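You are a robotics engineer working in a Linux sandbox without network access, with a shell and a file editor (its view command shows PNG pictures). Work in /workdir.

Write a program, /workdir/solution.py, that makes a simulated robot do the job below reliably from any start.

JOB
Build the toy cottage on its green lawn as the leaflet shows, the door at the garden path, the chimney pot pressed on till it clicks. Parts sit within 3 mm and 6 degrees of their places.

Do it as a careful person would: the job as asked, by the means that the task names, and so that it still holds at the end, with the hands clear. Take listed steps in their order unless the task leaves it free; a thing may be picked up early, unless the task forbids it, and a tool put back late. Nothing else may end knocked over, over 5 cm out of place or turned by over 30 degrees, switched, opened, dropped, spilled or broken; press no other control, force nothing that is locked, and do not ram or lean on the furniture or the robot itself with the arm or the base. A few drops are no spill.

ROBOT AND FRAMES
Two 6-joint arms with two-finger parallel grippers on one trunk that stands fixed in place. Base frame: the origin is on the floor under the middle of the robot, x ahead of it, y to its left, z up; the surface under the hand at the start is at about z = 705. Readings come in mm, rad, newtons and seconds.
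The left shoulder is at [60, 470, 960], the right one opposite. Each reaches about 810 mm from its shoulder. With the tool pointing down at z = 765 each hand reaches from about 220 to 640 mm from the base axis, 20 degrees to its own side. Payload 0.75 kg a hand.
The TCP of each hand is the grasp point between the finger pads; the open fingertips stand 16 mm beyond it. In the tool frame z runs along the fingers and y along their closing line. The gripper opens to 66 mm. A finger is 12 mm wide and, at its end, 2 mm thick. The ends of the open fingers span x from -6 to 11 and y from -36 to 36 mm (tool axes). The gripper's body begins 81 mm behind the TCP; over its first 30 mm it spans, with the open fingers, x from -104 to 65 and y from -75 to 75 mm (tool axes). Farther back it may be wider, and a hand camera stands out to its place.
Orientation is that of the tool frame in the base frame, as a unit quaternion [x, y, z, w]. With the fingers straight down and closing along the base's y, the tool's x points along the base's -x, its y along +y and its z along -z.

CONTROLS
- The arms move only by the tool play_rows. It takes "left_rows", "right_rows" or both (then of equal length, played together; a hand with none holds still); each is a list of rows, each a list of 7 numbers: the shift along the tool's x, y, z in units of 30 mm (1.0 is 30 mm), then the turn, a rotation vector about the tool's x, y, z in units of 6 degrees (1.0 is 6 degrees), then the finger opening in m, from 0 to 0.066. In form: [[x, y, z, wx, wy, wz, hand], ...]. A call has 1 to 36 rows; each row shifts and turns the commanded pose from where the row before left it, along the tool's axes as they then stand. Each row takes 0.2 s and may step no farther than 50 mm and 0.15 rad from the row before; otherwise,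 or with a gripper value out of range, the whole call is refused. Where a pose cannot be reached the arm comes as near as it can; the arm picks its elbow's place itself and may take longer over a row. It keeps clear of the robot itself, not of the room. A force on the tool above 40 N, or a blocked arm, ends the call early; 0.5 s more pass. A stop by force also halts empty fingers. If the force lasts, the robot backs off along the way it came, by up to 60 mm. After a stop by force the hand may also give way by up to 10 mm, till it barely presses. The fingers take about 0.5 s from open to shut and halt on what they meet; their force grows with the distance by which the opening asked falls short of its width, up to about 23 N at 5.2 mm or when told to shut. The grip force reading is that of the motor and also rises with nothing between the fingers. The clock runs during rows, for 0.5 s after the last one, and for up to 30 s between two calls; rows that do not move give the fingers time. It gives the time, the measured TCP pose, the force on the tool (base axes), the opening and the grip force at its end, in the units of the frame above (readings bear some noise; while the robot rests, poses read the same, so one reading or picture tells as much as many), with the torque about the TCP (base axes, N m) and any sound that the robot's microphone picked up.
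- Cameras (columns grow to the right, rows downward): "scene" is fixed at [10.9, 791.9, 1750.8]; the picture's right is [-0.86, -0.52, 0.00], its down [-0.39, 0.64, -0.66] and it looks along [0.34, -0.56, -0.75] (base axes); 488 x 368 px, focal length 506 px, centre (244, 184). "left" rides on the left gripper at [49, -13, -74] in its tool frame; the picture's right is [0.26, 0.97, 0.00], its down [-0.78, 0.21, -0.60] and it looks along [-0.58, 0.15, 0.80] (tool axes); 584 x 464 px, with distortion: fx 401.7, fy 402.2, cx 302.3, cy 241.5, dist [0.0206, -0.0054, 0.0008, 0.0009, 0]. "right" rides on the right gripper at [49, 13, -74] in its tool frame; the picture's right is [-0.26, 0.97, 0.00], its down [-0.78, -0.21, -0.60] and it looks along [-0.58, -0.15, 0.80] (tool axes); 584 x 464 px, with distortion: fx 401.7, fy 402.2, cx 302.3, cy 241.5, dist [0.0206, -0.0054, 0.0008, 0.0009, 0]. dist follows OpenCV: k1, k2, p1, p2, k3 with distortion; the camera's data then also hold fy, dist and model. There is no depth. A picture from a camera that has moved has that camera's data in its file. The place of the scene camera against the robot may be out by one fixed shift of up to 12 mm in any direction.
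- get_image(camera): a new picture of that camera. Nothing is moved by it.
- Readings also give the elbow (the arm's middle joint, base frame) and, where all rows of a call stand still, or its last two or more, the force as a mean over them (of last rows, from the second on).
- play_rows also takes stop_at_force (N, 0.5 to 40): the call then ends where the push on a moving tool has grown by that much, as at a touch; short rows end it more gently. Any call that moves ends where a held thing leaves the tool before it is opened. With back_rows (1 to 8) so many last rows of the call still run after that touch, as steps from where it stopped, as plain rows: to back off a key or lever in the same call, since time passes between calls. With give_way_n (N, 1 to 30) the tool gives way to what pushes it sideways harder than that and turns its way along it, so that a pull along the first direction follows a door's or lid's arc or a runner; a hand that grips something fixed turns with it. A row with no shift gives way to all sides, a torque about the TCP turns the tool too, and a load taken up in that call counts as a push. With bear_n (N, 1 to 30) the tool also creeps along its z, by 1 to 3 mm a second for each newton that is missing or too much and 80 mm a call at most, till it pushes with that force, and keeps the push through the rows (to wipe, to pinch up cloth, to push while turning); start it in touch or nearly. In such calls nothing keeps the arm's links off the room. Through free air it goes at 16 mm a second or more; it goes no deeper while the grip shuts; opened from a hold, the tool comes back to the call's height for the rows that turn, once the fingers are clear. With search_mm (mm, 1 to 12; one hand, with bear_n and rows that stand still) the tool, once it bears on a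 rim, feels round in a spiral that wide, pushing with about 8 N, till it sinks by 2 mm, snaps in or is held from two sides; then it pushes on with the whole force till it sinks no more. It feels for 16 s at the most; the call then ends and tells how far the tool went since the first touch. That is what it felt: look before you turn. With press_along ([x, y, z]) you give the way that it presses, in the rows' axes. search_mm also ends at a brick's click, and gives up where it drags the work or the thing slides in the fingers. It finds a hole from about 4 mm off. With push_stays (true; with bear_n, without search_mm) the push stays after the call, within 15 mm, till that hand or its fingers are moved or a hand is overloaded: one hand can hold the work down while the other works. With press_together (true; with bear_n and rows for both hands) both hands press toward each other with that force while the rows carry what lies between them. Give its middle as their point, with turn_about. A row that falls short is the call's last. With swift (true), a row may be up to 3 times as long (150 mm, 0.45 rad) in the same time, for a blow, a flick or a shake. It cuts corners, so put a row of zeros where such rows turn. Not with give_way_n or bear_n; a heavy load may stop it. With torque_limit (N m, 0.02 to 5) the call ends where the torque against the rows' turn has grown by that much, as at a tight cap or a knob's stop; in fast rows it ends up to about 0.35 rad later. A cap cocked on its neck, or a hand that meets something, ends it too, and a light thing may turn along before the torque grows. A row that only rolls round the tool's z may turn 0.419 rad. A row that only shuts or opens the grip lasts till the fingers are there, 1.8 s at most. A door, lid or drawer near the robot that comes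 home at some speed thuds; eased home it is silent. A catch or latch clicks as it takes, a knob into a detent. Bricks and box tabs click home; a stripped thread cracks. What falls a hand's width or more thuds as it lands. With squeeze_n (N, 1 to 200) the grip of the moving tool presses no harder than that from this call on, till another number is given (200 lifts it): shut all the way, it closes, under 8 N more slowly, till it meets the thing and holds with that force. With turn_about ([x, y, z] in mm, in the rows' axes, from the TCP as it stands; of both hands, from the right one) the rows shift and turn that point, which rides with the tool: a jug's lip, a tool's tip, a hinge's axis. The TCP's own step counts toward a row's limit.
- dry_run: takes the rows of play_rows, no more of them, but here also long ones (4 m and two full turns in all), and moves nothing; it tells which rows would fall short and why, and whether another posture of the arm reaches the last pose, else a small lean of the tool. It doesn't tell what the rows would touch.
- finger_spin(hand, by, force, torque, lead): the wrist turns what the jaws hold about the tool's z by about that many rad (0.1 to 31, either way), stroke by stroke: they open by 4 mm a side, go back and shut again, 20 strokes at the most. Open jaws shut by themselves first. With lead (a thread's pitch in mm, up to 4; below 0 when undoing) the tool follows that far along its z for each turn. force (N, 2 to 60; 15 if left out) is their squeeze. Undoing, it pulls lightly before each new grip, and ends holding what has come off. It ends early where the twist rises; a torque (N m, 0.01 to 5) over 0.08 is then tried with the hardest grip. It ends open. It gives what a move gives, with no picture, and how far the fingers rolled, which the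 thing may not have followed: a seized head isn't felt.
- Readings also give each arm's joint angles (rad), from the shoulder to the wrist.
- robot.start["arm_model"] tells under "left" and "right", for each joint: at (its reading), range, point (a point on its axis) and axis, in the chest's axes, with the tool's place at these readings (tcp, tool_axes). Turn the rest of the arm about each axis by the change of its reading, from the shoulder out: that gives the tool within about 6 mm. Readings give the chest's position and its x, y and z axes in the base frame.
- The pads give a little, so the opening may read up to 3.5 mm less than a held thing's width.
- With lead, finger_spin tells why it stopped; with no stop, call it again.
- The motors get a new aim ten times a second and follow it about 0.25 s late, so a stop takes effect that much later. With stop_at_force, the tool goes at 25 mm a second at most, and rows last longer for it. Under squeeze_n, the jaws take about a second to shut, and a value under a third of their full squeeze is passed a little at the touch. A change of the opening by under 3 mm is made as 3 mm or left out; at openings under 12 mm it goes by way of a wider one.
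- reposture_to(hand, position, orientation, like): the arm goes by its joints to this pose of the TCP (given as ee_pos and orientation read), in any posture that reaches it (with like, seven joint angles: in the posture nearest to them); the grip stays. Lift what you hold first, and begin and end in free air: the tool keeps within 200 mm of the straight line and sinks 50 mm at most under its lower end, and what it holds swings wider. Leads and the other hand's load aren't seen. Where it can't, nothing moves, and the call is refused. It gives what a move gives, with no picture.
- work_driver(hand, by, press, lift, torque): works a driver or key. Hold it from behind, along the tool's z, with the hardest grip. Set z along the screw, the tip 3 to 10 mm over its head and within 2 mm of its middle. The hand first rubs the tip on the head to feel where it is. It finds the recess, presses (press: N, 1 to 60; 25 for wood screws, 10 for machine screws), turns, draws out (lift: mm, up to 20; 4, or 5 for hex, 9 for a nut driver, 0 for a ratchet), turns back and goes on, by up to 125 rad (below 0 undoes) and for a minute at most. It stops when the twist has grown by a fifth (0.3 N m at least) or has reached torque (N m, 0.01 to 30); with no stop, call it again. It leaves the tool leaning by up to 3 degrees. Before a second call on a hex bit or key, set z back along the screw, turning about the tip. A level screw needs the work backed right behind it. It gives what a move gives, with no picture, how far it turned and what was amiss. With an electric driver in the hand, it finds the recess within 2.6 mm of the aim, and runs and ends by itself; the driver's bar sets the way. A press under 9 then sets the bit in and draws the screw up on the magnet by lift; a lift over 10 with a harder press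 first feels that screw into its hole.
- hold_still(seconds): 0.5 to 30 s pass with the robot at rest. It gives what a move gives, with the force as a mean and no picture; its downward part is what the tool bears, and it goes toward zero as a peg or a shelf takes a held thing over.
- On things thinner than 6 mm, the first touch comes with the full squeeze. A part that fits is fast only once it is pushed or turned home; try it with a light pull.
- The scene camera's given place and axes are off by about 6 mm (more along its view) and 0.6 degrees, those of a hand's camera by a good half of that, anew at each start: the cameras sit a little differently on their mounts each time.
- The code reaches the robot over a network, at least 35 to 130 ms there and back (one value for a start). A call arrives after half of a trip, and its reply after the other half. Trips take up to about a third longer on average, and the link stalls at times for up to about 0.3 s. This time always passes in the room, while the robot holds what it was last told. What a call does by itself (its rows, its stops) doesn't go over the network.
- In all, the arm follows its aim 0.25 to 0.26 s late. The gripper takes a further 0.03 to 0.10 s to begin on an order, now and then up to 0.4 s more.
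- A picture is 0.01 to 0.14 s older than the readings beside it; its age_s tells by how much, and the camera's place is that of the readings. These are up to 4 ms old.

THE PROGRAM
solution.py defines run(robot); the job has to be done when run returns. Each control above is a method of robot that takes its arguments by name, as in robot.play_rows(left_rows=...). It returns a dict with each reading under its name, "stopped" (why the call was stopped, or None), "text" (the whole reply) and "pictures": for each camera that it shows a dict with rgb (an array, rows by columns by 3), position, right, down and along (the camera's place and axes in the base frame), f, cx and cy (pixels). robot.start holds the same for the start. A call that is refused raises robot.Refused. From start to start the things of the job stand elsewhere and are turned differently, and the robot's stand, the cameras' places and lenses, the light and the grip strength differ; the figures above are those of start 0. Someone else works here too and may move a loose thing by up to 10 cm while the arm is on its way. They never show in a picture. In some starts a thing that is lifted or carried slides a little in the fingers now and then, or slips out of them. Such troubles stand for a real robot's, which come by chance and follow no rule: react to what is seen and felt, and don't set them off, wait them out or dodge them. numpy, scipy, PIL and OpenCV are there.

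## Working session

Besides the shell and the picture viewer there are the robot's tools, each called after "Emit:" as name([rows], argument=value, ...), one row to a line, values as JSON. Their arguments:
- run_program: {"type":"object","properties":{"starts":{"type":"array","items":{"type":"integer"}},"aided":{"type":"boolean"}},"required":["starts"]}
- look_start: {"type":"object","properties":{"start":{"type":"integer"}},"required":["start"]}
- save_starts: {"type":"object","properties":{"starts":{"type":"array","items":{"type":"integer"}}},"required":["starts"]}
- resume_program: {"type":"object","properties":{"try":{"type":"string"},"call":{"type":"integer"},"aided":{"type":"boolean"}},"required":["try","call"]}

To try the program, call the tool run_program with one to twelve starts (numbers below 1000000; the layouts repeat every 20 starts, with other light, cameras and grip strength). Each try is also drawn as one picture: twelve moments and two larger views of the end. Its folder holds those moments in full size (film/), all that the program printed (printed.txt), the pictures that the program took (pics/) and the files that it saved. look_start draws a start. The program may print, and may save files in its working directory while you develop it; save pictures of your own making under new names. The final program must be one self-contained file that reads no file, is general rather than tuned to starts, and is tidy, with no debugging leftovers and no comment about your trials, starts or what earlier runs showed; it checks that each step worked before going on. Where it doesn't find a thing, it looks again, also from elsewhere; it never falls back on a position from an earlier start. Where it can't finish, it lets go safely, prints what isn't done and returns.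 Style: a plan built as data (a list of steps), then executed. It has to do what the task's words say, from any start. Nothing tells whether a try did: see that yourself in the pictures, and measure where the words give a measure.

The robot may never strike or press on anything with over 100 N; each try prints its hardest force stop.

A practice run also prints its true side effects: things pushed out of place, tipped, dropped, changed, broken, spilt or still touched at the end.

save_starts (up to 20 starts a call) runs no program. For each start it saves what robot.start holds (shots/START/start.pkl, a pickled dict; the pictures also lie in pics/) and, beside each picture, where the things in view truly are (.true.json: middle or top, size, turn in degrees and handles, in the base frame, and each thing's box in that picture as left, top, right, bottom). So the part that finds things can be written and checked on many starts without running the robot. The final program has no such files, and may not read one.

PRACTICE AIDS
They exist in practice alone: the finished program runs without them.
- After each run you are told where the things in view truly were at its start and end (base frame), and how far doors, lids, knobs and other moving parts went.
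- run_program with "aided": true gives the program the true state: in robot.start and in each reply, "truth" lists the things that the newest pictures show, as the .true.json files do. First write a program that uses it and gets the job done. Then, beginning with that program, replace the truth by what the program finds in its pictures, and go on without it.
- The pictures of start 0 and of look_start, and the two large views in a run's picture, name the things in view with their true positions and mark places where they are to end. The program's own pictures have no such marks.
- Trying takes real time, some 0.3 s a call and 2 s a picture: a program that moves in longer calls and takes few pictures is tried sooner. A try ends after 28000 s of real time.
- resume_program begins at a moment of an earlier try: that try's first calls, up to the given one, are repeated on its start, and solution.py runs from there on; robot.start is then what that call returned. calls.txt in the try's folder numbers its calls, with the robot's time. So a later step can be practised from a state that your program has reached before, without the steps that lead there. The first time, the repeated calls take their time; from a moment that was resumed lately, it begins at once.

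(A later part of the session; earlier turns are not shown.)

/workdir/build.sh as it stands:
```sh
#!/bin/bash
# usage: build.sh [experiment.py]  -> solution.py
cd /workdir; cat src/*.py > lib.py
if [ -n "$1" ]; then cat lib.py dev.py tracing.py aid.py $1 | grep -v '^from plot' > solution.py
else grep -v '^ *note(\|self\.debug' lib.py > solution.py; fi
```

```bash
cd /workdir && ./build.sh ex11.py && python3 -m py_compile solution.py && cat ex11.py && cat src/h_job.py
```

```text
_run=run
def run(robot):
  try: _run(robot)
  except Exception:
    import traceback; say(traceback.format_exc()); print('CRASH')
  finally: finish()


# ---------------------------------------------------------------- finding things

class Lost(Trouble):
    """A thing is not where it was believed to be."""

    WORDS = "is not where it was"

    def __init__(self, thing):
        super().__init__(f"the {thing.name} {self.WORDS}")
        self.thing = thing


class PoorHold(Lost):
    """A part has slipped in or from the fingers, or can't get to its seat the way that it is held."""

    WORDS = "is not held as it has to be"


class Scout:
    """Knows the things of the job, and finds and checks them with the hands' cameras."""

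    def __init__(self, rig):
        self.rig, self.world = rig, rig.world
        world = rig.world
        self.lawn = Thing(world, "lawn", lawn_shape(), "green", [(shift(z=22), 1)], 0.3)
        self.rack = Thing(world, "rack", rack_shape(), "yellow", [(np.eye(4), 1)], 0.3)
        self.posts = [make_post(world) for _ in POST_SLOTS]
        self.panels = [make_panel(world, length, colour)
                       for length, colour in ((69, "white"), (99, "yellow"), (99, "blue"), (69, "white"))]
        self.roof, self.pot = make_roof(world), make_pot(world)
        self.parts = [*self.posts, *self.panels, self.roof, self.pot]
        for post, slot in zip(self.posts, POST_SLOTS):
            post.put(self.rack, slot, spreads(0.6, 0.2, 0.4, 1.5))
        for panel, slot in zip(self.panels, PANEL_SLOTS):
            panel.put(self.rack, slot, spreads(0.8, 0.2, 1.5, 0.7))
        self.views = {arm: world.match(arm.picture, arm.camera, arm.fingers) for arm in rig.arms}

    def look(self, *arms, without=()):
        """Matches the things in a new picture of each arm's camera."""
        for arm in arms:
            self.rig.shoot(arm)
        before = self.world.snapshot()
        self.views = {arm: self.weigh(arm, without) for arm in arms}
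        odd = [arm for arm, view in self.views.items() if not shows(view, self.lawn.family(), 0.6, 40)]
        if len(arms) == 2 and len(odd) == 1:
            self.reconcile(*odd, before)

    def weigh(self, arm, without=()):
        """Corrects the state by the arm's picture. What doesn't fit is left out, the more of it if little does."""
        things = [thing for thing in (self.lawn, *self.parts) if thing.known() and thing not in without]
        before = self.world.snapshot()
        matches = self.world.match(arm.picture, arm.camera, things + arm.fingers, without)
        sound = shows(matches, things, 0.4, 60)
        fitting = [body for body, match in matches.items()
                   if (sound if match.count < 8 else match.share > (0.35 if sound else 0.7))]
        if len(fitting) < len(matches):
            self.world.restore(before)
            matches.update(self.world.match(arm.picture, arm.camera, fitting, without) if fitting else {})
        return matches

    def reconcile(self, arm, before):
        """Seeks anew, from the state before the look, the error of an arm whose picture alone misses the cottage."""
        world, lawn, other, after = self.world, self.lawn, self.rig.other(arm), self.world.snapshot()
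        for count in range(40):
            world.restore(before)
            arm.distrust()
            across = pose(lawn.middle(), arm.camera.placed()[:3, :3])
            guess = across @ pose(12 * np.sqrt(count) * around(count))
            lawn.tie(arm.camera, inverse(lawn.placed()) @ across, guess, spreads(9, 500, 90, 90))
            views = {arm: self.weigh(arm)}
            if shows(views[arm], lawn.family(), 0.75, 0):
                views[other] = self.weigh(other)
                if self.agree(views):
                    note('RECONCILED', arm.name, count)
                    self.views.update(views)
                    return
                break
        note('NOT RECONCILED', arm.name, count)
        world.restore(after)

    def agree(self, views):
        """Whether both pictures fit the cottage and what is held, and have one of the two in common."""
        groups = self.lawn.family(), [arm.held for arm in views if arm.held]
        return (all(shows(view, group, 0.65, 20) for view in views.values() for group in groups)
                and any(all(overall([view], group).count > 20 for view in views.values()) for group in groups))

    def confirm(self, thing, play=None, about=np.eye(4)):
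        """Whether, by the last look, the thing may be at its place or else is seen within this play of it."""
        family = thing.family()
        match = overall(self.views.values(), family)
        if match.share < 0.65 and play is not None:
            before = self.world.snapshot()
            for arms in itertools.permutations(self.views):
                thing.loosen(play, about)
                wider = overall([self.world.match(arm.picture, arm.camera, family) for arm in arms], family)
                if wider.share > 0.55 and np.prod(wider) > 1.3 * np.prod(match) + 4:
                    note('moved', thing.name, match, wider)
                    return True
                self.world.restore(before)
        return match.count < (8 if thing in self.parts else 25) or match.share > 0.35

    def consider(self, part, placed, play):
        """Puts a held part at about this other pose, if that suits the last look better."""
        before, here = self.world.snapshot(), overall(self.views.values(), [part])
        part.local = inverse(part.parent.placed()) @ placed
        part.loosen(play, inverse(part.local))
        there = overall([self.world.match(arm.picture, arm.camera, [part]) for arm in self.views], [part])
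        note('PREFER', '%.2f/%d' % here, '%.2f/%d' % there, '%.1f' % (merit(there) - merit(here)))
        if merit(there) <= merit(here):
            self.world.restore(before)

    def allow_for_pushes(self):
        """Work on the cottage shifts the lawn a little, and its parts within their play."""
        self.lawn.loosen(spreads(0.4, 0.0, 0.0, 0.2))
        for part in self.lawn.family()[1:]:
            part.loosen(spreads(0.2, 0.1, 0.4, 0.3))

    def overlook(self, point, distances):
        """Brings a free hand's camera over the point, as near as it may, and gives that arm."""
        rig, options = self.rig, []
        for arm in [arm for arm in rig.arms if not arm.held]:
            for (rank, distance), lean, roll in itertools.product(enumerate(distances), (0, 15, 30), range(0, 360, 20)):
                away = point - arm.chain.shoulder
                axes = about_z(np.arctan2(away[1], away[0])) @ about_y(np.pi - lean * DEG) @ about_z(roll * DEG)
                tool = pose(point - distance * axes[:, 2], axes) @ inverse(arm.camera.local)
                effort = rank + lean / 30 + np.linalg.norm(away) / 200
                options += [(cost + effort + 0.1 * np.abs(posture - arm.angles).sum(), arm, posture)
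                            for posture, cost in arm.postures(tool)]
        free = (option for option in sorted(options, key=lambda option: option[0])
                if Space(rig, option[1], [rig.other(option[1])], [66]).clearance(option[2]) > 19)
        for _, arm, posture in itertools.islice(free, 3):
            with suppress(NoWay):
                rig.go(arm, [posture], 66)
                return arm
        raise NoWay("no hand gets a view")

    def close_up(self, thing):
        return self.overlook(thing.middle(), 125 + 1.3 * thing.shape.radius + np.array([0, 45, 100, 170]))

    def spot(self, thing, arm):
        """Searches a new picture for the thing, and puts it where it fits best. Tells whether it has."""
        rig, world, family = self.rig, self.world, thing.family()
        self.look(arm, without=family)
        search, figure = Search(world, arm.picture, arm.camera, family), thing.figure()
        finds = [find for rest, turns in thing.rests
                 for find in search.places(figure, thing.colour, shift(z=TABLE) @ rest, turns,
                                           lambda seed: seed[0] < rig.back)]
        finds = sorted([find for find in finds if find.score > 0.18], key=lambda find: -find.score)
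        before, best, tried = world.snapshot(), (1.5, None), []
        for find in [find for find in finds if find.score > 0.65 * finds[0].score]:
            for placed in [find.placed] + thing.look_alikes(find.placed):
                if any(gap(placed, old)[0] < 5 and gap(placed, old)[1] < 0.3 for old in tried):
                    continue
                tried.append(placed)
                thing.put(None, placed, np.zeros(6))
                about = thing.upright()
                thing.loosen(spreads(40, thing.unsure, thing.unsure / 2, 30), about)
                thing.tie(arm.camera, about, placed @ about, spreads(2 + 0.02 * figure.radius, 100, 50, 5))
                match = overall([world.match(arm.picture, arm.camera, family + arm.fingers)], family)
                note('   spot',thing.name,'%.2f'%find.score,np.round(thing.middle()),np.round(thing.placed()[:3,2],2),int(yaw_of(thing.placed())/DEG),'%.2f/%d'%match)
                afloat = (thing.middle() - apply(placed, thing.shape.middle))[2] / max(thing.unsure, 3)
                best = max(best, (merit(match) - afloat ** 2 / 2, world.snapshot()), key=lambda option: option[0])
                world.restore(before)
        world.restore(best[1] or before)
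        return best[1] is not None

    def find(self, thing, hint, within=np.inf):
        """Looks for the thing from high up, first around the hint, and then from close by."""
        hint, before = np.r_[hint[:2], TABLE], (thing.parent, thing.local)
        lookouts = [point for point in box((300, 450), range(-480, 481, 160), (TABLE,))
                    if np.linalg.norm(point - hint) < within]
        for point in [hint] + sorted(lookouts, key=lambda point: np.linalg.norm(point - hint)):
            with suppress(Trouble):
                if not self.spot(thing, self.overlook(point, (420, 470))):
                    continue
                arm = self.close_up(thing)
                if not self.spot(thing, arm):
                    self.look(arm)
                    if not self.confirm(thing):
                        raise Lost(thing)
                if thing is self.rack:
                    self.rig.back = thing.middle()[0] + 150
                return
            thing.put(*before, spreads(2, 1, 1, 2))
        raise Trouble(f"the {thing.name} is nowhere to be seen")

    def find_again(self, thing):
        """Finds a thing that has moved, either with what it stands on or by itself."""
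        hint = thing.middle()
        if thing.parent:
            with suppress(Trouble):
                self.find(thing.root(), thing.root().middle(), 200)
                self.look(*self.views)
                if self.confirm(thing, spreads(3, 2, 3, 6), thing.upright()):
                    return
        self.find(thing, hint)

    def missing(self):
        """The parts of the cottage that neither the last look nor a closer one shows where they were put."""
        def doubtful(part):
            match = overall(self.views.values(), [part])
            return match.count > 20 and match.share < 0.15

        for part in list(filter(doubtful, self.lawn.family()[1:])):
            note('doubtful', part.name)
            self.look(self.close_up(part))
            if doubtful(part):
                yield part

    def survey(self, part):
        """Looks with both cameras from where they see best how a part of the cottage sits on the lawn."""
        rig, bodies, known = self.rig, [part, self.lawn], 0
        for arm in rig.arms:
            posture = rig.vantage(Space(rig, arm, openings=[66]), bodies, part.placed(), known, (250, 320))
            note('survey', posture)
            if posture is not None:
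                with suppress(NoWay):
                    rig.travel(arm, posture)
                    rig.grip(arm, 66)
            known = known + self.world.insight(arm.picture, arm.camera, bodies, part.placed())
        self.lawn.loosen(spreads(1, 0.1, 0.05, 0.5))
        part.loosen(spreads(1, 2, 1, 1))
        self.look(*rig.arms)


# ---------------------------------------------------------------- the work

class Builder:
    """Takes parts and puts them in their seats, looking before and after each move."""

    ATTEMPTS = 7
    SLIDE = np.array([1.5, 0.05, 2.0, 0.1 * DEG, 2.5 * DEG, 0.1 * DEG])

    def __init__(self, scout):
        self.scout, self.rig, self.world = scout, scout.rig, scout.world
        self.orders = {}

    def approach(self, part, hold, backed, opening):
        """Brings a hand to the part. The function gives the tool's pose at a distance before its goal."""
        rig, arm = self.rig, hold.arm
        rig.go(arm, hold.postures, opening)
        for distance, loose in ((25, spreads(1.2, 2.0, 1.0, 1.0)), (0, spreads(0.7, 0.8, 0.8, 0.8))):
            self.scout.look(arm)
            if not self.scout.confirm(part, spreads(4, 2, 3, 6), part.upright()):
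                raise Lost(part)
            target = backed(part.placed() @ hold.tool, distance)
            rig.glide(arm, target)
            rig.hone(arm, target, np.eye(4), loose, 3)

    def close_on(self, part, hold, backed):
        """Shuts the fingers on the part."""
        arm = hold.arm
        self.approach(part, hold, backed, part.width + 12)
        self.rig.grip(arm, 0)
        note('gripped', arm.opening, tw(to_twist(inverse(part.placed() @ hold.tool) @ arm.placed())))
        if not part.fills(arm.opening):
            raise Lost(part)
        part.put(arm, inverse(hold.tool), np.array([1, 0.3, 1, 0.5 * DEG, 1.5 * DEG, 0.5 * DEG]), hold.tool)
        arm.held = part

    def check_hold(self, arm, *watchers):
        """Sees how the part lies in the fingers now."""
        part = arm.held
        part.loosen(self.SLIDE, inverse(part.local))
        self.scout.look(arm, *watchers)
        self.scout.confirm(part, 5 * self.SLIDE, inverse(part.local))
        if not part.fills(arm.opening):
            raise PoorHold(part)

    def watch(self, arm):
        """Looks at the held part and the cottage with both cameras."""
        self.check_hold(arm, self.rig.other(arm))
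        if not self.scout.confirm(self.scout.lawn, spreads(3, 0.1, 0.05, 2)):
            raise Lost(self.scout.lawn)

    def let_go(self, arm, backed):
        """Opens the fingers and draws them back."""
        part, arm.held = arm.held, None
        self.rig.grip(arm, max(arm.asked, part.width + 10))
        self.rig.glide(arm, backed(arm.placed(), 45))

    def fetch(self, part, seat):
        """Gets the part into a hand that can put it in the seat, and gives that delivery."""
        rig = self.rig
        if part.parent not in rig.arms:
            hold = Planner(rig, part, seat()).pickup()
            note('pickup', hold.arm.name, '%.1f' % hold.cost, tw(to_twist(hold.tool)))
            self.close_on(part, hold, above)
< truncated lines 297-403 >
...e to rule that out.
        """
        post, entry = arm.held, arm.held.entry
        self.align(arm, lambda: above(seat(), entry + 3), np.eye(4), spreads(0.6, 1.5, 0.6, 0.7))
        self.rig.grip(arm, 0, 2.5)
        self.ease(arm, [above(seat(), entry + 2), above(seat(), entry - 7)], np.eye(4), spreads(0.4, 1.2, 0.7, 0.7))
        self.check_entry(arm, seat, entry - 3.5, 6)
        self.lower(arm, above(seat(), -1))
        self.watch(arm)
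        self.scout.consider(post, above(post.placed(), entry - self.miss(arm, seat)[2]), 1.5 * self.SLIDE)
        note('PLANTED', tw(self.miss(arm, seat)))
        if self.miss(arm, seat)[2] > entry / 2:
            raise Trouble("the post stands on the rim of its socket")

    def slide_in(self, arm, seat):
        """Leads a panel into the grooves, one lower corner before the other, and down without force."""
        panel = arm.held
        half = panel.shape.high[0]
        posts = [min(self.scout.posts, key=lambda post: gap(post.placed(), seat() @ shift(way * half))[0])
                 for way in (1, -1)]

        def corner(way, inward, height, rise):
            one, other = apply(inverse(seat()), tops_of(posts))
            gate = seat() @ shift(*(one + other) / 2) @ spin(z=(one - other)[1] / (one - other)[0])
            return gate @ shift(way * (half - inward), 0, height) @ spin(y=way * rise / (2 * half))

        way = max((1, -1), key=lambda way: arm.chain.stretch(
            corner(way, 1.2, 3, 7) @ shift(-way * half) @ inverse(panel.local)))
        about, loose = shift(way * half), np.array([0.7, 0.4, 1.2, 0.8 * DEG, 0.7 * DEG, 0.4 * DEG])
        self.align(arm, lambda: corner(way, 1.2, 3, 7), about, 1.3 * loose)
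        stages = ((1.2, 2, 7), (1.2, -4.5, 7), (-0.4, -4.5, 7), (-0.4, -6, 1.5), (0, -10, 0))
        self.ease(arm, [corner(way, *stage) for stage in stages], about, loose)
        self.check_grooves(arm, seat, posts, panel.entry - 6)
        self.lower(arm, above(seat(), 48), 0)
        self.check_grooves(arm, seat, posts, 55)
        for height in (28, 10, -1):
            self.lower(arm, above(seat(), height), 0)

    def check_grooves(self, arm, seat, posts, height):
        """Makes sure that the held panel runs in both grooves. Beside one, it spreads the posts beyond their play."""
        self.check_entry(arm, seat, height, 5)
        for post in posts:
            self.scout.confirm(post, spreads(0.3, 0.1, 2.0, 1.0))
        one, other = tops_of(posts)
        note('SPAN', height, '%.1f' % (np.linalg.norm(one - other) - gap(posts[0].home, posts[1].home)[0]))
        if np.linalg.norm(one - other) > gap(posts[0].home, posts[1].home)[0] + 2.7:
            raise Trouble(f"the {arm.held.name} has missed a groove")

    def sink(self, arm, seat):
        """Lowers the roof straight onto the posts, however they lean."""
        entry = arm.held.entry

        def over(height):
            tops = apply(inverse(seat()), tops_of(self.scout.posts))[:, :2]
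            holes = np.sign(tops) * SOCKET
            yaw = (holes[:, 0] * tops[:, 1] - holes[:, 1] * tops[:, 0]).sum() / (holes ** 2).sum()
            return seat() @ shift(*tops.mean(0), height) @ spin(z=yaw)

        self.align(arm, lambda: over(entry + 3.5), np.eye(4), spreads(0.6, 1.5, 0.6, 0.5))
        self.ease(arm, [over(entry + 2.5), over(entry - 4), seat()], np.eye(4), spreads(0.4, 1.2, 0.6, 0.4))
        self.check_entry(arm, seat, entry - 4.7, 4)

    def cap(self, arm, seat):
        """Sets the pot on the chimney's peg, feeling round for it, and pushes it on as far as the fingers hold it.

        The fingers then open wide, since one that stays under the pot's rim would lift the roof.
        """
        rig, pot = self.rig, arm.held
        loose = spreads(0.3, 1.0, 1.2, 8)
        self.align(arm, lambda: above(seat(), pot.entry + 2.5), np.eye(4), 1.3 * loose)
        rig.heard = ""
        self.ease(arm, [above(seat(), pot.entry + 1.5), above(seat(), pot.entry - 5.5)], np.eye(4), loose)
        self.check_entry(arm, seat, pot.entry - 2, 3)
        self.ease(arm, [above(seat(), pot.entry - 5.5), seat()], np.eye(4), loose)
        try:
            self.centre(arm, self.press(arm, 3) @ pot.local)
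        except Trouble:
            rig.relax(arm)
        rig.grip(arm, pot.width + 24)

    def centre(self, arm, pressed):
        """Leads the roof, which the pressing shifts within its play, by the pot back over the middle of the lawn."""
        lawn = self.scout.lawn.placed()
        on_lawn = inverse(lawn) @ pressed
        arm.drift[:] = 0
        self.rig.hone(arm, lawn @ shift(*-on_lawn[:2, 3], -0.4) @ on_lawn, arm.held.local, spreads(0.5, 1, 1.2, 8), 5)

    def press(self, arm, give):
        """Pushes down ever harder, at last with a slight sway, till the pot clicks or the tool has sunk this far.

        It then eases off, and gives the tool's pose at the end of the push.
        """
        rig, eased, height, push = self.rig, arm.aim, arm.placed()[2, 3], 0.0
        for k in range(24):
            if self.clicked() or arm.placed()[2, 3] < height - give:
                break
            push += 3 * (arm.force[2] < 27)
            rig.bear(arm, eased, 4 * (arm.force[2] > 20) * around(k) - push * UP)
            note('bear', '%.1f' % (arm.placed()[2, 3] - height), arm.force, rig.heard)
        pressed = arm.placed()
        rig.play(arm, list(np.linspace(arm.aim, eased, 6)[1:]), 1)
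        return pressed

    def clicked(self):
        return "snap" in self.rig.heard

    def press_home(self):
        """Presses the pot on with the fingertips, one on each side of its axis, unless it has clicked already."""
        rig, pot = self.rig, self.scout.pot
        touches = [grasp((0, 0, pot.shape.high[2] + 2), 0, tilt, 0, edge=np.sign(tilt)) for tilt in range(-48, 49, 12)]
        for _ in range(4):
            if self.clicked():
                return
            with suppress(Trouble):
                planner = Planner(rig, pot, pot.placed())
                hold = cheapest(planner.roomy(hold) for arm in rig.arms for touch in touches
                                for hold in planner.deliveries(arm, touch))
                if hold:
                    note('touch', hold.arm.name, tw(to_twist(hold.tool)))
                    self.approach(pot, hold, above, 7)
                    self.press(hold.arm, 6)
            for arm in rig.arms:
                self.withdraw(arm)
        if not self.clicked():
            raise Trouble("the pot has not clicked")

    def attempt(self, part, base, local, insert):
        """Takes the part from wherever it is, puts it in its seat, which lies so on the base, and checks it."""
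        rig, scout = self.rig, self.scout
        put = self.fetch(part, lambda: base.placed() @ local)
        arm, watcher = put.arm, rig.other(put.arm)
        local = local @ put.tool @ part.local
        note('put', arm.name, '%.1f' % put.cost, tw(to_twist(put.tool)))

        def seat():
            return base.placed() @ local

        rig.go(arm, put.postures)
        self.post_watch(put, base, seat())
        self.watch(arm)
        insert(arm, seat)
        part.put(base, local, spreads(0.6, 2.0, 0.7, 1.2))
        self.let_go(arm, above)
        scout.allow_for_pushes()
        scout.look(watcher, arm)
        if not (part is scout.pot and self.clicked() or self.seated(part, local)):
            part.loosen(spreads(1, 2, 1.5, 1.5))
            scout.look(scout.close_up(part))
            if not self.seated(part, local):
                raise Lost(part)
        part.tie(base, np.eye(4), seat(), spreads(0.5, 0.2, 0.8, 1.5))
        part.home = local

    def seated(self, part, local):
        """Whether the last look shows the part in its seat."""
        seen = self.scout.confirm(part, spreads(3, 8, 4, 4))
        miss = to_twist(inverse(local) @ part.local)
        note('SEATED', part.name, seen, tw(miss), tw(part.doubt(part.parent)))
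        return seen and np.linalg.norm(np.r_[miss[:2], max(miss[2], 0)]) < 2.4 and np.linalg.norm(miss[3:5]) < 4 * DEG

    def inspect(self):
        """Looks over the finished cottage. A roof that has shifted under the work on the pot is set on anew."""
        roof = self.scout.roof
        self.scout.survey(roof)
        if not self.seated(roof, roof.home):
            print("The roof has shifted.")
            self.fit(roof, *self.orders[roof])
        for part in self.scout.missing():
            raise Lost(part)

    def withdraw(self, arm):
        """Gets a hand clear after trouble: it lifts what it holds, or else opens and backs away."""
        rig, part = self.rig, arm.held
        if arm.aim is None:
            rig.relax(arm)
        if part:
            rig.grip(arm, 0)
            if arm.opening < 1.0:
                arm.held = None
                part.put(None, NOWHERE @ part.placed(), np.zeros(6))
            else:
                part.loosen(2 * self.SLIDE, inverse(part.local))
        elif arm.asked == 0:
            rig.grip(arm, min(arm.opening + 12, 66))
        self.back_off(arm)

    def back_off(self, arm):
        """Draws the hand straight up or back till it and its load are in free air."""
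        rig, space = self.rig, Space(self.rig, arm)
        for _ in range(5):
            if space.clearance(arm.true_angles()) > 10:
                break
            ways = [backed(arm.placed(), 30) for backed in ((above,) if arm.held else (above, behind))]
            rig.glide(arm, max(ways, key=lambda tool: space.clearance(arm.chain.nearest(tool, arm.true_angles()))))

    def fit(self, part, base, seats, insert):
        """Puts the part in the farthest free seat. After trouble it finds what has moved, and tries again."""
        taken = [other.local for other in base.family()[1:] if other not in part.family()]
        free = [seat for seat in seats if all(gap(seat, local)[0] > 10 for local in taken)]
        local = max(free, key=lambda seat: np.linalg.norm((base.placed() @ seat)[:3, 3] - part.middle()))
        self.orders[part], trouble = (base, seats, insert), None
        for _ in range(self.ATTEMPTS):
            try:
                if trouble:
                    self.recover(part, trouble)
                self.attempt(part, base, local, insert)
                break
            except Trouble as new:
                print(f"{part.name}: {new}")
                note('TROUBLE', new)
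                trouble = new
        else:
            raise trouble
        for other in self.scout.missing():
            self.scout.find(other, other.middle())
            self.fit(other, *self.orders[other])

    def recover(self, part, trouble):
        """Gets the hands clear, sets down what is poorly held, and finds what is lost.

        Posts that were pushed aside stand upright again. A post that lies is tried by either end in turn.
        """
        for arm in sorted(self.rig.arms, key=lambda arm: arm.held is not None):
            self.withdraw(arm)
            if arm.held and isinstance(trouble, PoorHold):
                self.put_aside(arm)
        if isinstance(trouble, NoWay):
            self.park_both()
        for post in self.scout.posts:
            if post is not part and post.parent is self.scout.lawn:
                post.put(post.parent, post.home, spreads(0.4, 0.2, 0.6, 1.2))
        self.scout.allow_for_pushes()
        if isinstance(trouble, Lost) and trouble.thing.root() not in self.rig.arms:
            if part.parent in self.rig.arms:
                self.rig.park(part.parent)
            self.scout.find_again(trouble.thing)
        if not part.known():
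            self.scout.find(part, part.middle())
        elif part in self.scout.posts and part.parent is None and lying(part.placed()):
            part.put(None, part.end_for_end(part.placed()), spreads(1.5, 1.5, 2, 2))

    def carry_off(self, arm):
        """Carries the held part over a free spot, and gives its pose there. All but posts go back where they lay."""
        rig, part = self.rig, arm.held
        still = Space(rig, arm).still
        spots = box(rig.back - np.arange(60, 250, 30), range(-450, 451, 30), (TABLE,))
        spots = sorted(spots, key=lambda spot: np.linalg.norm(spot - part.middle()))
        places = (pose(spot, about_z(yaw * DEG)) for spot in spots for yaw in range(0, 360, 60))
        free = (placed for placed in places
                if all(shape.distance(part.shape, back @ placed, 16) > 15 for shape, back, _ in still))
        for placed in itertools.chain([] if part in self.scout.posts else [part.origin], free):
            put = Planner(rig, part, above(placed, 3)).delivery(arm)
            if put:
                with suppress(NoWay):
                    rig.go(arm, put.postures)
                    return placed @ put.tool @ part.local
        raise Trouble(f"there is no place to set the {part.name} down")

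    def put_aside(self, arm):
        """Sets the held part down and lets it go."""
        placed = self.carry_off(arm)
        try:
            self.rig.glide(arm, above(placed, 22), arm.held.local)
            self.scout.look(arm)
            self.rig.hone(arm, above(placed, 14), arm.held.local, spreads(0.5, 2.0, 0.7, 0.7))
            self.lower(arm, above(placed, -1))
        except Trouble:
            self.rig.relax(arm)
        arm.held.hang_on(None)
        self.let_go(arm, above)

    def stand_down(self):
        """Leaves both hands empty and clear of the work."""
        for arm in self.rig.arms:
            with suppress(Trouble):
                self.withdraw(arm)
                if arm.held:
                    self.put_aside(arm)
        self.park_both()

    def park_both(self):
        """Takes both hands to their sides. Each gets a second turn, in case the other one was in its way."""
        for arm in 2 * self.rig.arms:
            with suppress(Trouble):
                self.rig.park(arm)


def overall(views, bodies):
    """How well these bodies fit in these pictures, all taken together."""
    matches = [view[body] for view in views for body in bodies if body in view]
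    count = sum(match.count for match in matches)
    return Match(sum(map(np.prod, matches)) / max(count, 1e-6), count)


def shows(view, bodies, share, count):
    """Whether more than this share of the bodies' outline fits a picture, or fewer than so many points are in it."""
    match = overall([view], bodies)
    return match.share > share or match.count < count


def merit(match):
    """By how many the points of an outline that fit exceed half of them."""
    return match.count * (match.share - 0.5)


def tops_of(posts):
    return np.array([apply(post.placed(), (0, 0, POST_HEIGHT)) for post in posts])


def around(count):
    """Level directions, one for each count, that soon cover the whole circle."""
    return about_z(2.4 * count)[:, 0]


def above(frame, height):
    return shift(z=height) @ frame


def behind(tool, distance):
    return tool @ shift(z=-distance)
```

```bash
cd /workdir && cat src/i_plan.py src/e_arm.py src/f_rig.py
```

```text
# ---------------------------------------------------------------- the plan

Step = namedtuple("Step", "words action arguments")


def make_plan(scout, builder):
    """The steps of the leaflet. The lawn's y points away from the garden path."""
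    lawn, roof, pot = scout.lawn, scout.roof, scout.pot
    one_side, door, back, other_side = scout.panels
    sockets = [shift(*SOCKET * corner, -SOCKET_DEPTH) for corner in CORNERS]
    sides = [shift(way * SOCKET[0]) @ spin(z=np.pi / 2) for way in (1, -1)]
    left, ahead, right = ((400, y) for y in (320, 0, -320))
    return [
        Step("find the rack", scout.find, (scout.rack, left)),
        Step("find the roof", scout.find, (roof, right)),
        Step("find the lawn", scout.find, (lawn, ahead)),
        *[Step(f"stand post {number} in a socket", builder.fit, (post, lawn, sockets, builder.plant))
          for number, post in enumerate(scout.posts, 1)],
        Step("slide in the back wall", builder.fit, (back, lawn, [shift(y=SOCKET[1])], builder.slide_in)),
        Step("slide in one side wall", builder.fit, (one_side, lawn, sides, builder.slide_in)),
        Step("slide in the other side wall", builder.fit, (other_side, lawn, sides, builder.slide_in)),
        Step("slide in the door at the path", builder.fit, (door, lawn, [shift(y=-SOCKET[1])], builder.slide_in)),
        Step("set the roof on", builder.fit, (roof, lawn, [shift(z=PANEL_HEIGHT)], builder.sink)),
        Step("find the chimney pot", scout.find, (pot, right)),
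        Step("set the pot on the chimney", builder.fit, (pot, roof, [shift(z=CHIMNEY_HEIGHT)], builder.cap)),
        Step("press the pot on till it clicks", builder.press_home, ()),
        Step("check the cottage", builder.inspect, ()),
    ]


def run(robot):
    scout = Scout(Rig(robot))
    builder = Builder(scout)
    plan = make_plan(scout, builder)
    for number, step in enumerate(plan):
        note('=====', step.words)
        try:
            step.action(*step.arguments)
        except Exception as trouble:
            note('EXC', __import__('traceback').format_exc())
            print(f"Gave up: {trouble}.")
            print("Not done:", "; ".join(left.words for left in plan[number:]))
            note('GAVE UP', trouble)
            break
    else:
        print("The cottage is built.")
    builder.stand_down()


# ---------------------------------------------------------------- the arms

class Chain:
    """The joints of one arm: waist, shoulder, elbow, forearm roll, wrist pitch and wrist roll."""

    JOINTS = [0, 1, 3, 4, 5, 6]
    THICKNESS = 42.0

    def __init__(self, model, chest):
        self.signs = np.where([1, 0, 0, 1, 0, 1], -np.sign(model["axis"][0][2]), 1)
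        points, angles = np.array(model["point"])[self.JOINTS], self.own(model["at"])
        self.limits = np.array(model["range"])[self.JOINTS]
        self.shoulder = points[1] + chest
        upper = about_z(angles[0]) @ (points[2] - points[1])
        self.bend = np.arctan2(upper[0], upper[2]) - angles[1]
        self.upper, self.fore, self.hand = np.linalg.norm([upper, points[4] - points[2], model["tcp"] - points[4]],
                                                          axis=1)

    def own(self, readings):
        """The six joint angles, counted the same way on both arms."""
        return np.array(readings)[self.JOINTS] * self.signs

    def links(self, angles):
        """The tool's pose, and a point on the axis of each joint and that axis."""
        waist = about_z(-angles[0])
        fore = waist @ about_y(angles[1] + angles[2])
        hand = fore @ about_z(-angles[3]) @ about_y(angles[4])
        elbow = self.shoulder + self.upper * (waist @ about_y(angles[1] + self.bend))[:, 2]
        wrist = elbow + self.fore * fore[:, 2]
        return (pose(wrist + self.hand * hand[:, 2], hand @ about_z(-angles[5])),
                np.array([self.shoulder, self.shoulder, elbow, wrist, wrist, wrist]),
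                np.array([-UP, waist[:, 1], waist[:, 1], -fore[:, 2], hand[:, 1], -hand[:, 2]]))

    def tool(self, angles):
        return self.links(angles)[0]

    def beads(self, angles):
        """Points along the upper arm and the forearm."""
        _, points, _ = self.links(angles)
        return np.vstack([np.linspace(points[1], points[2], 4)[2:], np.linspace(points[2], points[3], 7)[1:]])

    def rates(self, angles, frame):
        """The twist of the hand, in this frame, for a turn of each joint."""
        _, points, axes = self.links(angles)
        return adjoint(inverse(frame)) @ np.hstack([np.cross(points, axes), axes]).T

    def stretch(self, tool):
        """By how much the arm could be longer than it has to be for this pose of the tool."""
        return self.upper + self.fore - np.linalg.norm(tool[:3, 3] - self.hand * tool[:3, 2] - self.shoulder)

    def postures(self, tool):
        """The joint angles for a pose of the tool, with the wrist bent one way and the other."""
        wrist = tool[:3, 3] - self.hand * tool[:3, 2] - self.shoulder
        span = min(np.linalg.norm(wrist), self.upper + self.fore - 1e-6)
        slope, waist = np.arctan2(np.hypot(*wrist[:2]), wrist[2]), -np.arctan2(wrist[1], wrist[0])
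        upper, fore = (np.arccos(np.clip((span ** 2 + a ** 2 - b ** 2) / (2 * span * a), -1, 1))
                       for a, b in ((self.upper, self.fore), (self.fore, self.upper)))
        shoulder = slope - upper - self.bend
        rest = (about_z(-waist) @ about_y(slope + fore)).T @ tool[:3, :3]
        return np.array([(waist, shoulder, slope + fore - shoulder, -np.arctan2(way * rest[1, 2], way * rest[0, 2]),
                          way * np.arccos(np.clip(rest[2, 2], -1, 1)), -np.arctan2(way * rest[2, 1], -way * rest[2, 0]))
                         for way in (1, -1)])

    def nearest(self, tool, angles):
        postures = angles + (self.postures(tool) - angles + np.pi) % (2 * np.pi) - np.pi
        return postures[np.abs(postures - angles).sum(1).argmin()]

    def slack(self, angles):
        """The least distance of a joint from its limits."""
        return min((angles - self.limits[:, 0]).min(), (self.limits[:, 1] - angles).min())

    def awkwardness(self, angles):
        """Grows near a straight elbow, a straight wrist and the joints' limits, and with a twisted forearm."""
        straight = max(0.0, 1 - self.stretch(self.tool(angles)) / 40)
        return (3 * straight ** 2 + 2 * max(0.0, 1 - abs(angles[4]) / 0.6) ** 2
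                + 2 * max(0.0, 1 - self.slack(angles) / 0.35) ** 2 + 0.25 * angles[3] ** 2 + 0.3 * (angles[4] < 0))

    def loads(self, angles):
        """About how hard the arm's weight turns each joint, as a share of the most."""
        tool, points, axes = self.links(angles)
        weights = np.array([points[2], points[3], tool[:3, 3] - 110 * tool[:3, 2] - 8 * tool[:3, 0]])
        borne = np.array([[1, 1, 1], [1, 1, 1], [0, 1, 1], [0, 0, 1], [0, 0, 1], [0, 0, 1]])
        levers = (np.cross(weights - points[:, None], -UP) * axes[:, None]).sum(2)
        return (levers * borne).sum(1) / (1, 1500, 700, 90, 90, 90)


class Arm(Body):
    """One arm, as the pose of its tool. Its state is the error of its joint readings.

    That error has a fixed part, a part that grows with the load, and a part that wanders as the joints move.
    """

    FIXED = np.array([15, 20, 20, 45, 25, 25]) * 1e-3
    LOADED = np.array([0, 12, 12, 12, 12, 0]) * 1e-3
    WANDERING = np.array([2.5, 2.5, 2.5, 4, 4, 4]) * 1e-3
    WANDERING_SPAN = 0.4
    LAG = np.array([[2, -3, 0, 3, 1, 3], [-2, -5, -5, -3, -4, -3]]) * 1e-3
    LAG_LOADED = np.array([[0, -2, 0, -3, -3, 0], [0, -48, -6, -3, -3, 0]]) * 1e-3
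    COMPLIANCE = np.array([4.5, 3.5, 2.5, 6, 4, 6]) * 1e-6

    def __init__(self, world, side, start):
        super().__init__(world, side, None, np.zeros(18), np.r_[self.FIXED, self.LOADED, self.WANDERING], palm_shape())
        self.chain = Chain(start["arm_model"][side], np.array(start["chest position"]))
        self.angles = self.chain.own(start[f"{side}_joint angles"])
        self.opening, self.force = 0.0, np.zeros(3)
        self.tints = []
        self.picture = self.develop(start["pictures"][side])
        self.mounts = [inverse(self.reported(start)) @ self.picture.given]
        self.camera = Body(world, "camera", self, self.mounts[0], np.r_[2.5, 2.5, 3.5, np.full(3, 0.4 * DEG)])
        self.fingers = [Body(world, "finger", self, np.eye(4), spreads(0.1, 0.1, 0.05, 0.05), finger_shape(way))
                        for way in (1, -1)]
        self.read(start)
        self.aim, self.asked = self.angles, 66.0
        self.learnt, self.drift = np.zeros((2, 6)), np.zeros(6)
        self.held = None

    def develop(self, data):
        """Makes a picture ready. The first few ones tell the camera's colour cast and brightness."""
        picture = Picture(data)
        tint = picture.wood_tint() if len(self.tints) < 5 else None
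        if tint is not None:
            self.tints.append(tint)
        if self.tints:
            picture.tint = np.median(self.tints, 0)
        return picture

    def reported(self, reply):
        return pose(reply[f"{self.name}_ee_pos"], Rotation.from_quat(reply[f"{self.name}_orientation"]).as_matrix())

    def read(self, reply):
        angles = self.chain.own(reply[f"{self.name}_joint angles"])
        tool = self.chain.tool(angles)
        weights = 1 / np.repeat([0.12, 1.1e-3], 3)
        rates = self.chain.rates(angles, tool) * weights[:, None]
        miss = to_twist(inverse(tool) @ self.reported(reply)) * weights
        self.take_in(angles + np.linalg.solve(rates.T @ rates + np.eye(6) / 0.6e-3 ** 2, rates.T @ miss))
        opening = reply[f"{self.name}_opening"]
        for way, finger in zip((1, -1), self.fingers):
            finger.local = shift(y=way * (opening - self.opening) / 2) @ finger.local
        self.opening, self.force = opening, np.array(reply[f"{self.name}_ft_force"])

    def expose(self, data):
        """Takes in a new picture, whose camera place tells where the joints have crept since the last reading."""
        self.picture = self.develop(data)
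        self.mounts.append(inverse(self.chain.tool(self.angles)) @ self.picture.given)
        first = self.mounts[0]
        mount = first @ from_twist(np.median([to_twist(inverse(first) @ mount) for mount in self.mounts[-15:]], 0))
        self.take_in(self.chain.nearest(self.picture.given @ inverse(mount), self.angles))

    def take_in(self, angles):
        """Takes in a new reading of the joints."""
        kept = np.exp(-np.linalg.norm(angles - self.angles) / self.WANDERING_SPAN)
        slot = slice(self.slot.start + 12, self.slot.stop)
        self.world.covariance[slot] *= kept
        self.world.covariance[:, slot] *= kept
        self.world.covariance[slot, slot] += np.diag((1 - kept ** 2) * self.WANDERING ** 2)
        self.local = self.local * np.repeat([1, 1, kept], 6)
        self.angles, self.load = angles, self.chain.loads(angles)

    def distrust(self):
        """Allows for the fixed error and that under load being other than they were found."""
        self.world.covariance[self.slot, self.slot] += np.diag(np.r_[self.FIXED, self.LOADED, np.zeros(6)] ** 2) / 3

    def pieces(self, *openings):
        """The shapes of the hand at these openings, each with its pose on the tool and the room that it wants."""
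        return [(self.shape, np.eye(4), 4.0)] + [(finger.shape, shift(y=way * opening / 2), 0.0) for opening in openings
                                                 for way, finger in zip((1, -1), self.fingers)]

    def true_angles(self):
        return self.angles + self.local[:6] + self.local[6:12] * self.load + self.local[12:]

    def error_at(self, angles):
        """What the true angles will exceed the readings by, in about this posture."""
        kept = np.exp(-np.linalg.norm(angles - self.true_angles()) / self.WANDERING_SPAN)
        return self.local[:6] + self.local[6:12] * self.chain.loads(angles) + kept * self.local[12:]

    @contextmanager
    def imagined(self, posture):
        """Has the arm stand in this posture, in thought."""
        angles = self.angles
        self.angles = angles + posture - self.true_angles()
        try:
            yield
        finally:
            self.angles = angles

    def postures(self, tool, care=1.0):
        """The postures that give this pose of the tool and leave the joints room, each with its awkwardness."""
        if self.chain.stretch(tool) < 8 * care:
            return []
        return [(posture, self.chain.awkwardness(posture)) for posture in self.chain.postures(tool)
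                if self.chain.slack(posture) > 0.1 * care and abs(posture[4]) > 0.25 * care]

    def lags(self, angles):
        """How far the command has to lie beyond a joint to move it forward, and to move it back."""
        return self.LAG + self.LAG_LOADED * self.chain.loads(angles) + self.learnt + self.drift

    def learn(self, before):
        """Corrects the lags by how far the joints stayed behind their command on their way from these angles."""
        forward, back = surplus = np.clip(self.aim - self.angles - self.lags(self.angles), -0.01, 0.01)
        went_forward = (self.angles - before > 1.5e-3) | (forward > 0)
        went_back = ((self.angles - before < -1.5e-3) | (back < 0)) & ~went_forward
        surplus = surplus * (went_forward, went_back)
        self.learnt += 0.1 * surplus
        self.drift += 0.35 * surplus.sum(0)

    def placed(self):
        return self.chain.tool(self.true_angles())

    def response(self):
        twists = self.chain.rates(self.true_angles(), np.eye(4))
        result = np.zeros((6, len(self.world.covariance)))
        result[:, self.slot] = np.hstack([twists, twists * self.load, twists])
        return result

    def correct(self, error):
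        self.local = self.local + error


# ---------------------------------------------------------------- room to move

class Space:
    """The room that one arm has while everything else stands still."""

    ENOUGH, APART = 30.0, 22.0

    def __init__(self, rig, arm, without=(), openings=()):
        self.rig, self.arm, self.other = rig, arm, rig.other(arm)
        self.moving = arm.pieces(*(openings or [arm.opening]))
        if arm.held and arm.held not in without:
            self.moving.append((arm.held.shape, arm.held.local, 0.0))
        self.still = [(body.shape, inverse(body.placed()), 0.0) for body in rig.world.bodies
                      if body.shape and body.root() not in rig.arms and body not in without]
        self.without, self.theirs, self.their_links = without, [], np.zeros((0, 3))
        if self.other not in without:
            self.mind(self.other.true_angles())

    def mind(self, angles):
        """Keeps clear of the other arm in this posture, too."""
        back = self.other.placed() @ inverse(self.other.chain.tool(angles))
        self.theirs += [(body.shape, inverse(body.placed()) @ back, self.APART) for body in self.rig.world.bodies
                        if body.shape and body.root() is self.other and body not in self.without]
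        self.their_links = np.vstack([self.their_links, self.other.chain.beads(angles)])

    def clearance(self, angles):
        """The least distance, beyond what is wanted in any case, from the arm in this posture to anything."""
        tool, links = self.arm.chain.tool(angles), self.arm.chain.beads(angles)
        least = min(self.ENOUGH, self.rig.bounds(links[2:]).min() - Chain.THICKNESS)
        for shape, back, spare in self.still + self.theirs:
            least = min(least, shape.distances(apply(back, links)).min() - Chain.THICKNESS - spare)
        if len(self.their_links):
            apart = np.linalg.norm(links[:, None] - self.their_links, axis=2).min()
            least = min(least, apart - 2 * Chain.THICKNESS - self.APART)
        for shape, local, own_spare in self.moving:
            placed = tool @ local
            least = min(least, self.rig.bounds(apply(placed, shape.points)).min() - 4.5 * own_spare)
            if len(self.their_links):
                apart = shape.distances(apply(inverse(placed), self.their_links)).min()
                least = min(least, apart - Chain.THICKNESS - self.APART)
            for other, back, spare in self.still + self.theirs:
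                if least > -1:
                    spare += own_spare
                    least = other.distance(shape, back @ placed, least + spare) - spare
        return least

    def passable(self, first, last, margins):
        """Whether the joints can go evenly from one posture to the other, with the margins at its ends."""
        count = int(np.abs(last - first) @ (650, 650, 500, 300, 300, 120) / 30) + 2
        shares = np.arange(1, count) / count
        for share in shares[np.argsort(np.abs(shares - 0.5) % 0.25)]:
            needed = min(18.0, margins[0] + 6 * share * count - 6, margins[1] + 6 * (1 - share) * count - 6)
            if self.clearance(first + share * (last - first)) < needed:
                return False
        return True

    def route(self, first, last):
        """Postures by which the arm gets from the first to the last one."""
        chain = self.arm.chain
        ends = [(posture, self.clearance(posture)) for posture in (first, last)]
        if self.passable(first, last, (ends[0][1], ends[1][1])):
            return [last]
        trees = [[(posture, margin, [posture])] for posture, margin in ends]
        for attempt in range(300):
            near, far = trees[attempt % 2], trees[1 - attempt % 2]
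            start, margin, path = near[self.rig.world.random.integers(len(near))]
            tool = chain.tool(start)
            if attempt < 6:
                tool[:3, 3] += (40 + 25 * attempt) * (UP - 0.2 * unit(tool[:3, 3] - chain.shoulder))
                between = chain.nearest(tool, start)
            else:
                between = start + self.rig.world.random.random() * (far[0][0] - start) * self.rig.world.random.random(6)
                between += self.rig.world.random.normal((0, -0.15, -0.05, 0, 0, 0), (0.15, 0.2, 0.2, 0.3, 0.3, 0.3))
            if chain.slack(between) < 0.05 or chain.stretch(chain.tool(between)) < 30 or self.clearance(between) < 18 \
                    or not self.passable(start, between, (margin, 18)):
                continue
            near.append((between, 18, path + [between]))
            for end, end_margin, rest in far[:1] + far[1:][-3:]:
                if self.passable(between, end, (18, end_margin)):
                    whole = path + [between] + rest[::-1]
                    return (whole[::-1] if attempt % 2 else whole)[1:]
        raise NoWay(f"the {self.arm.name} arm finds no free way")


# ---------------------------------------------------------------- moving and looking

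class Rig:
    """The robot: moves its arms against their friction, and keeps the world up to date."""

    def __init__(self, robot):
        self.robot, self.world = robot, World()
        self.left, self.right = self.arms = [Arm(self.world, side, robot.start) for side in ("left", "right")]
        self.back = 520.0
        self.heard = ""

    def other(self, arm):
        return self.right if arm is self.left else self.left

    def bounds(self, points):
        """How far points keep from the table, the robot's trunk and whatever stands behind the kit."""
        x, _, z = points.T
        behind = np.maximum(0.92 * (self.back - x) + 0.38 * (z - TABLE), z - TABLE - 290)
        return np.minimum.reduce([z - TABLE, behind, np.maximum(x - 125, z - 1010)])

    def call(self, arm, control, **arguments):
        """Uses a control that moves this arm."""
        try:
            reply = getattr(self.robot, control)(**arguments)
        except self.robot.Refused as refusal:
            raise NoWay(f"the {arm.name} arm was refused a move: {refusal}") from None
        for each in self.arms:
            each.read(reply)
        self.heard += str(reply.get("heard") or "")
        if reply["stopped"]:
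            arm.aim = None
            raise Trouble(f"the {arm.name} arm was stopped: {reply['stopped']}")

    def play(self, arm, aims, still, **options):
        """Sends the arm's command through these joint angles."""
        tools = [arm.chain.tool(aim) for aim in [arm.aim, *aims]]
        rows = []
        for first, last in zip(tools, tools[1:]):
            far, angle = gap(first, last)
            count = int(max(far / 45, angle / 0.14)) + 1
            stages = [blend(first, last, k / count) for k in range(count + 1)]
            rows += [to_twist(inverse(a) @ b) / np.repeat([30, 6 * DEG], 3) for a, b in zip(stages, stages[1:])]
        rows = [[*map(float, row), arm.asked / 1000] for row in rows + [np.zeros(6)] * still]
        arm.aim = aims[-1] if aims else arm.aim
        for first in range(0, len(rows), 36):
            self.call(arm, "play_rows", **{f"{arm.name}_rows": rows[first:first + 36]}, **options)

    def grip(self, arm, opening, newtons=200):
        arm.asked = float(opening)
        self.play(arm, [], 3, squeeze_n=newtons)

    def steer(self, arm, goals):
        """Leads the joints through these readings, making up for the lag that friction gives them."""
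        start = last = arm.angles
        lag, aims = arm.aim - arm.angles, []
        arm.drift *= np.exp(-np.abs(goals[-1] - start).max() / 0.05)
        for goal in goals:
            moving = np.abs(goal - last) > 3e-4
            needed = np.where(moving, np.where(goal > last, *arm.lags(goal)), lag)
            if np.abs(needed - lag).max() > 0.012:
                aims.append(last + needed)
            lag, last = needed, np.where(moving, goal, last)
            aims.append(last + lag)
        self.play(arm, aims, 1)
        arm.learn(start)

    def bear(self, arm, aim, force):
        """Has the tool push with about this force more than it does with that command."""
        levers = arm.chain.rates(arm.true_angles(), pose(arm.placed()[:3, 3]))[:3]
        self.play(arm, [aim + force @ levers * arm.COMPLIANCE], 2)

    def go(self, arm, postures, opening=None):
        """Travels to the first posture, once the other hand, if it is empty, is out of the way of them all."""
        other, opening = self.other(arm), arm.asked if opening is None else opening
        if opening < arm.asked:
            self.grip(arm, opening)
        with_it, without_it = Space(self, arm), Space(self, arm, [other])
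        if not other.held and any(with_it.clearance(posture) < min(without_it.clearance(posture), 10) - 0.1
                                  for posture in postures):
            self.park(other)
        try:
            self.travel(arm, postures[0])
        except NoWay:
            if other.held:
                raise
            self.park(other)
            self.travel(arm, postures[0])
        if opening > arm.asked:
            self.grip(arm, opening)

    def park(self, arm):
        side = np.sign(arm.chain.shoulder[1])
        posture, _ = min(arm.postures(shift(340, 400 * side, 1010) @ DOWNWARD), key=lambda option: option[1])
        if np.abs(posture - arm.true_angles()).max() > 0.15:
            self.travel(arm, posture)

    def travel(self, arm, posture):
        """Takes the arm to a posture through free air."""
        for stage in Space(self, arm).route(arm.true_angles(), posture):
            self.swing(arm, stage)

    def swing(self, arm, posture, splits=2):
        """Moves the joints evenly to a posture. If the robot refuses that, it goes in halves, and at last by rows."""
        arm.drift[:] = 0
        reading = posture - arm.error_at(posture)
        try:
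            self.command(arm, reading + np.where(reading > arm.angles, *arm.lags(reading)))
        except NoWay:
            if splits:
                for stage in ((arm.true_angles() + posture) / 2, posture):
                    self.swing(arm, stage, splits - 1)
            else:
                note('by rows', arm.angles, reading)
                count = int(np.abs(reading - arm.angles).max() / 0.05) + 2
                self.steer(arm, list(np.linspace(arm.angles, reading, count)[1:]))
                note('by rows, missed', arm.angles - reading)
                if np.abs(arm.angles - reading).max() > 0.1:
                    arm.aim = None
                    raise NoWay(f"the {arm.name} arm can't get there") from None

    def command(self, arm, aim):
        """Sets the arm's command to these joint angles, whatever it was."""
        tool, like = arm.chain.tool(aim), np.zeros(7)
        like[Chain.JOINTS] = aim * arm.chain.signs
        self.call(arm, "reposture_to", hand=arm.name, position=tool[:3, 3].tolist(), like=like.tolist(),
                  orientation=Rotation.from_matrix(tool[:3, :3]).as_quat().tolist())
        arm.aim = aim

    def relax(self, arm):
        """Takes all push out of the command of an arm that was stopped or is caught."""
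        arm.drift[:], arm.aim = 0, arm.angles
        with suppress(NoWay):
            self.command(arm, arm.angles + arm.lags(arm.angles).mean(0))

    def glide(self, arm, target, about=np.eye(4), step=8.0):
        """Moves a frame on the tool straight to the target."""
        posture = arm.true_angles()
        start = arm.chain.tool(posture) @ about
        far, angle = gap(start, target)
        count = int(max(far, 150 * angle) / step) + 1
        goals = []
        for k in range(1, count + 1):
            posture = arm.chain.nearest(blend(start, target, k / count) @ inverse(about), posture)
            goals.append(posture - arm.error_at(posture))
        self.steer(arm, goals)

    def nudge(self, arm, target, about, loose):
        """One small move toward the target. The wrist, which moves by jerks, is used only where it is needed."""
        frame = arm.placed() @ about
        rates = arm.chain.rates(arm.true_angles(), frame) / loose[:, None]
        miss = to_twist(inverse(frame) @ target) / loose
        used = np.ones(6, bool)
        for _ in range(3):
            change = np.zeros(6)
            change[used] = np.linalg.solve(rates[:, used].T @ rates[:, used] + np.eye(used.sum()) / 0.04 ** 2,
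                                           rates[:, used].T @ miss)
            used &= np.abs(change) > np.array([0.4, 0.6, 0.9, 4, 3.5, 5]) * 1e-3
        self.steer(arm, [arm.angles + change * used])

    def hone(self, arm, target, about, loose, tries=6):
        """Nudges till a frame on the tool is at the target, within these bounds along its own axes."""
        for _ in range(tries):
            if (np.abs(to_twist(inverse(arm.placed() @ about) @ target)) < loose).all():
                break
            self.nudge(arm, target, about, loose)

    def creep(self, arm, first, last, about, loose):
        """Leads a frame on the tool from one pose to another in short moves, each of which corrects the one before."""
        far, angle = gap(first, last)
        count = int(max(far, 100 * angle) / 2.3) + 1
        for k in range(1, count + 1):
            self.nudge(arm, blend(first, last, k / count), about, loose)

    def shoot(self, arm):
        arm.expose(self.robot.get_image(camera=arm.name)["pictures"][arm.name])
        return arm.picture

    def vantage(self, space, bodies, focus, known, distances):
        """The free posture from which the camera adds most to what is known of the bodies at the focus, or None."""
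        arm, options, loose = space.arm, [], spreads(0.4, 1.2, 0.5, 0.6)
        to_tool = spin(x=-0.06) @ inverse(arm.camera.local)
        for azimuth, tilt, roll, distance in itertools.product(range(0, 360, 24), (15, 32, 46, 57, 67),
                                                               range(0, 360, 36), distances):
            axes = about_z(azimuth * DEG) @ about_y(np.pi - tilt * DEG) @ about_z(roll * DEG)
            tool = pose(focus[:3, 3] - distance * axes[:, 2], axes) @ to_tool
            options += [(cost + 0.15 * np.abs(posture - arm.angles).sum(), (azimuth, tilt, distance), posture)
                        for posture, cost in arm.postures(tool)]
        best, tried = (np.inf, None), set()
        for cost, place, posture in sorted(options, key=lambda option: option[0]):
            if cost > best[0] or len(tried) > 60:
                break
            if place not in tried and space.clearance(posture) >= 19:
                tried.add(place)
                with arm.imagined(posture):
                    information = known + self.world.insight(arm.picture, arm.camera, bodies, focus)
                left = np.linalg.inv(information * np.outer(loose, loose) + np.eye(6) / 25)
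                best = min(best, (cost + 1.5 * np.log(1 + 3 * np.einsum("kii", left).sum()), posture),
                           key=lambda option: option[0])
        return best[1]
```

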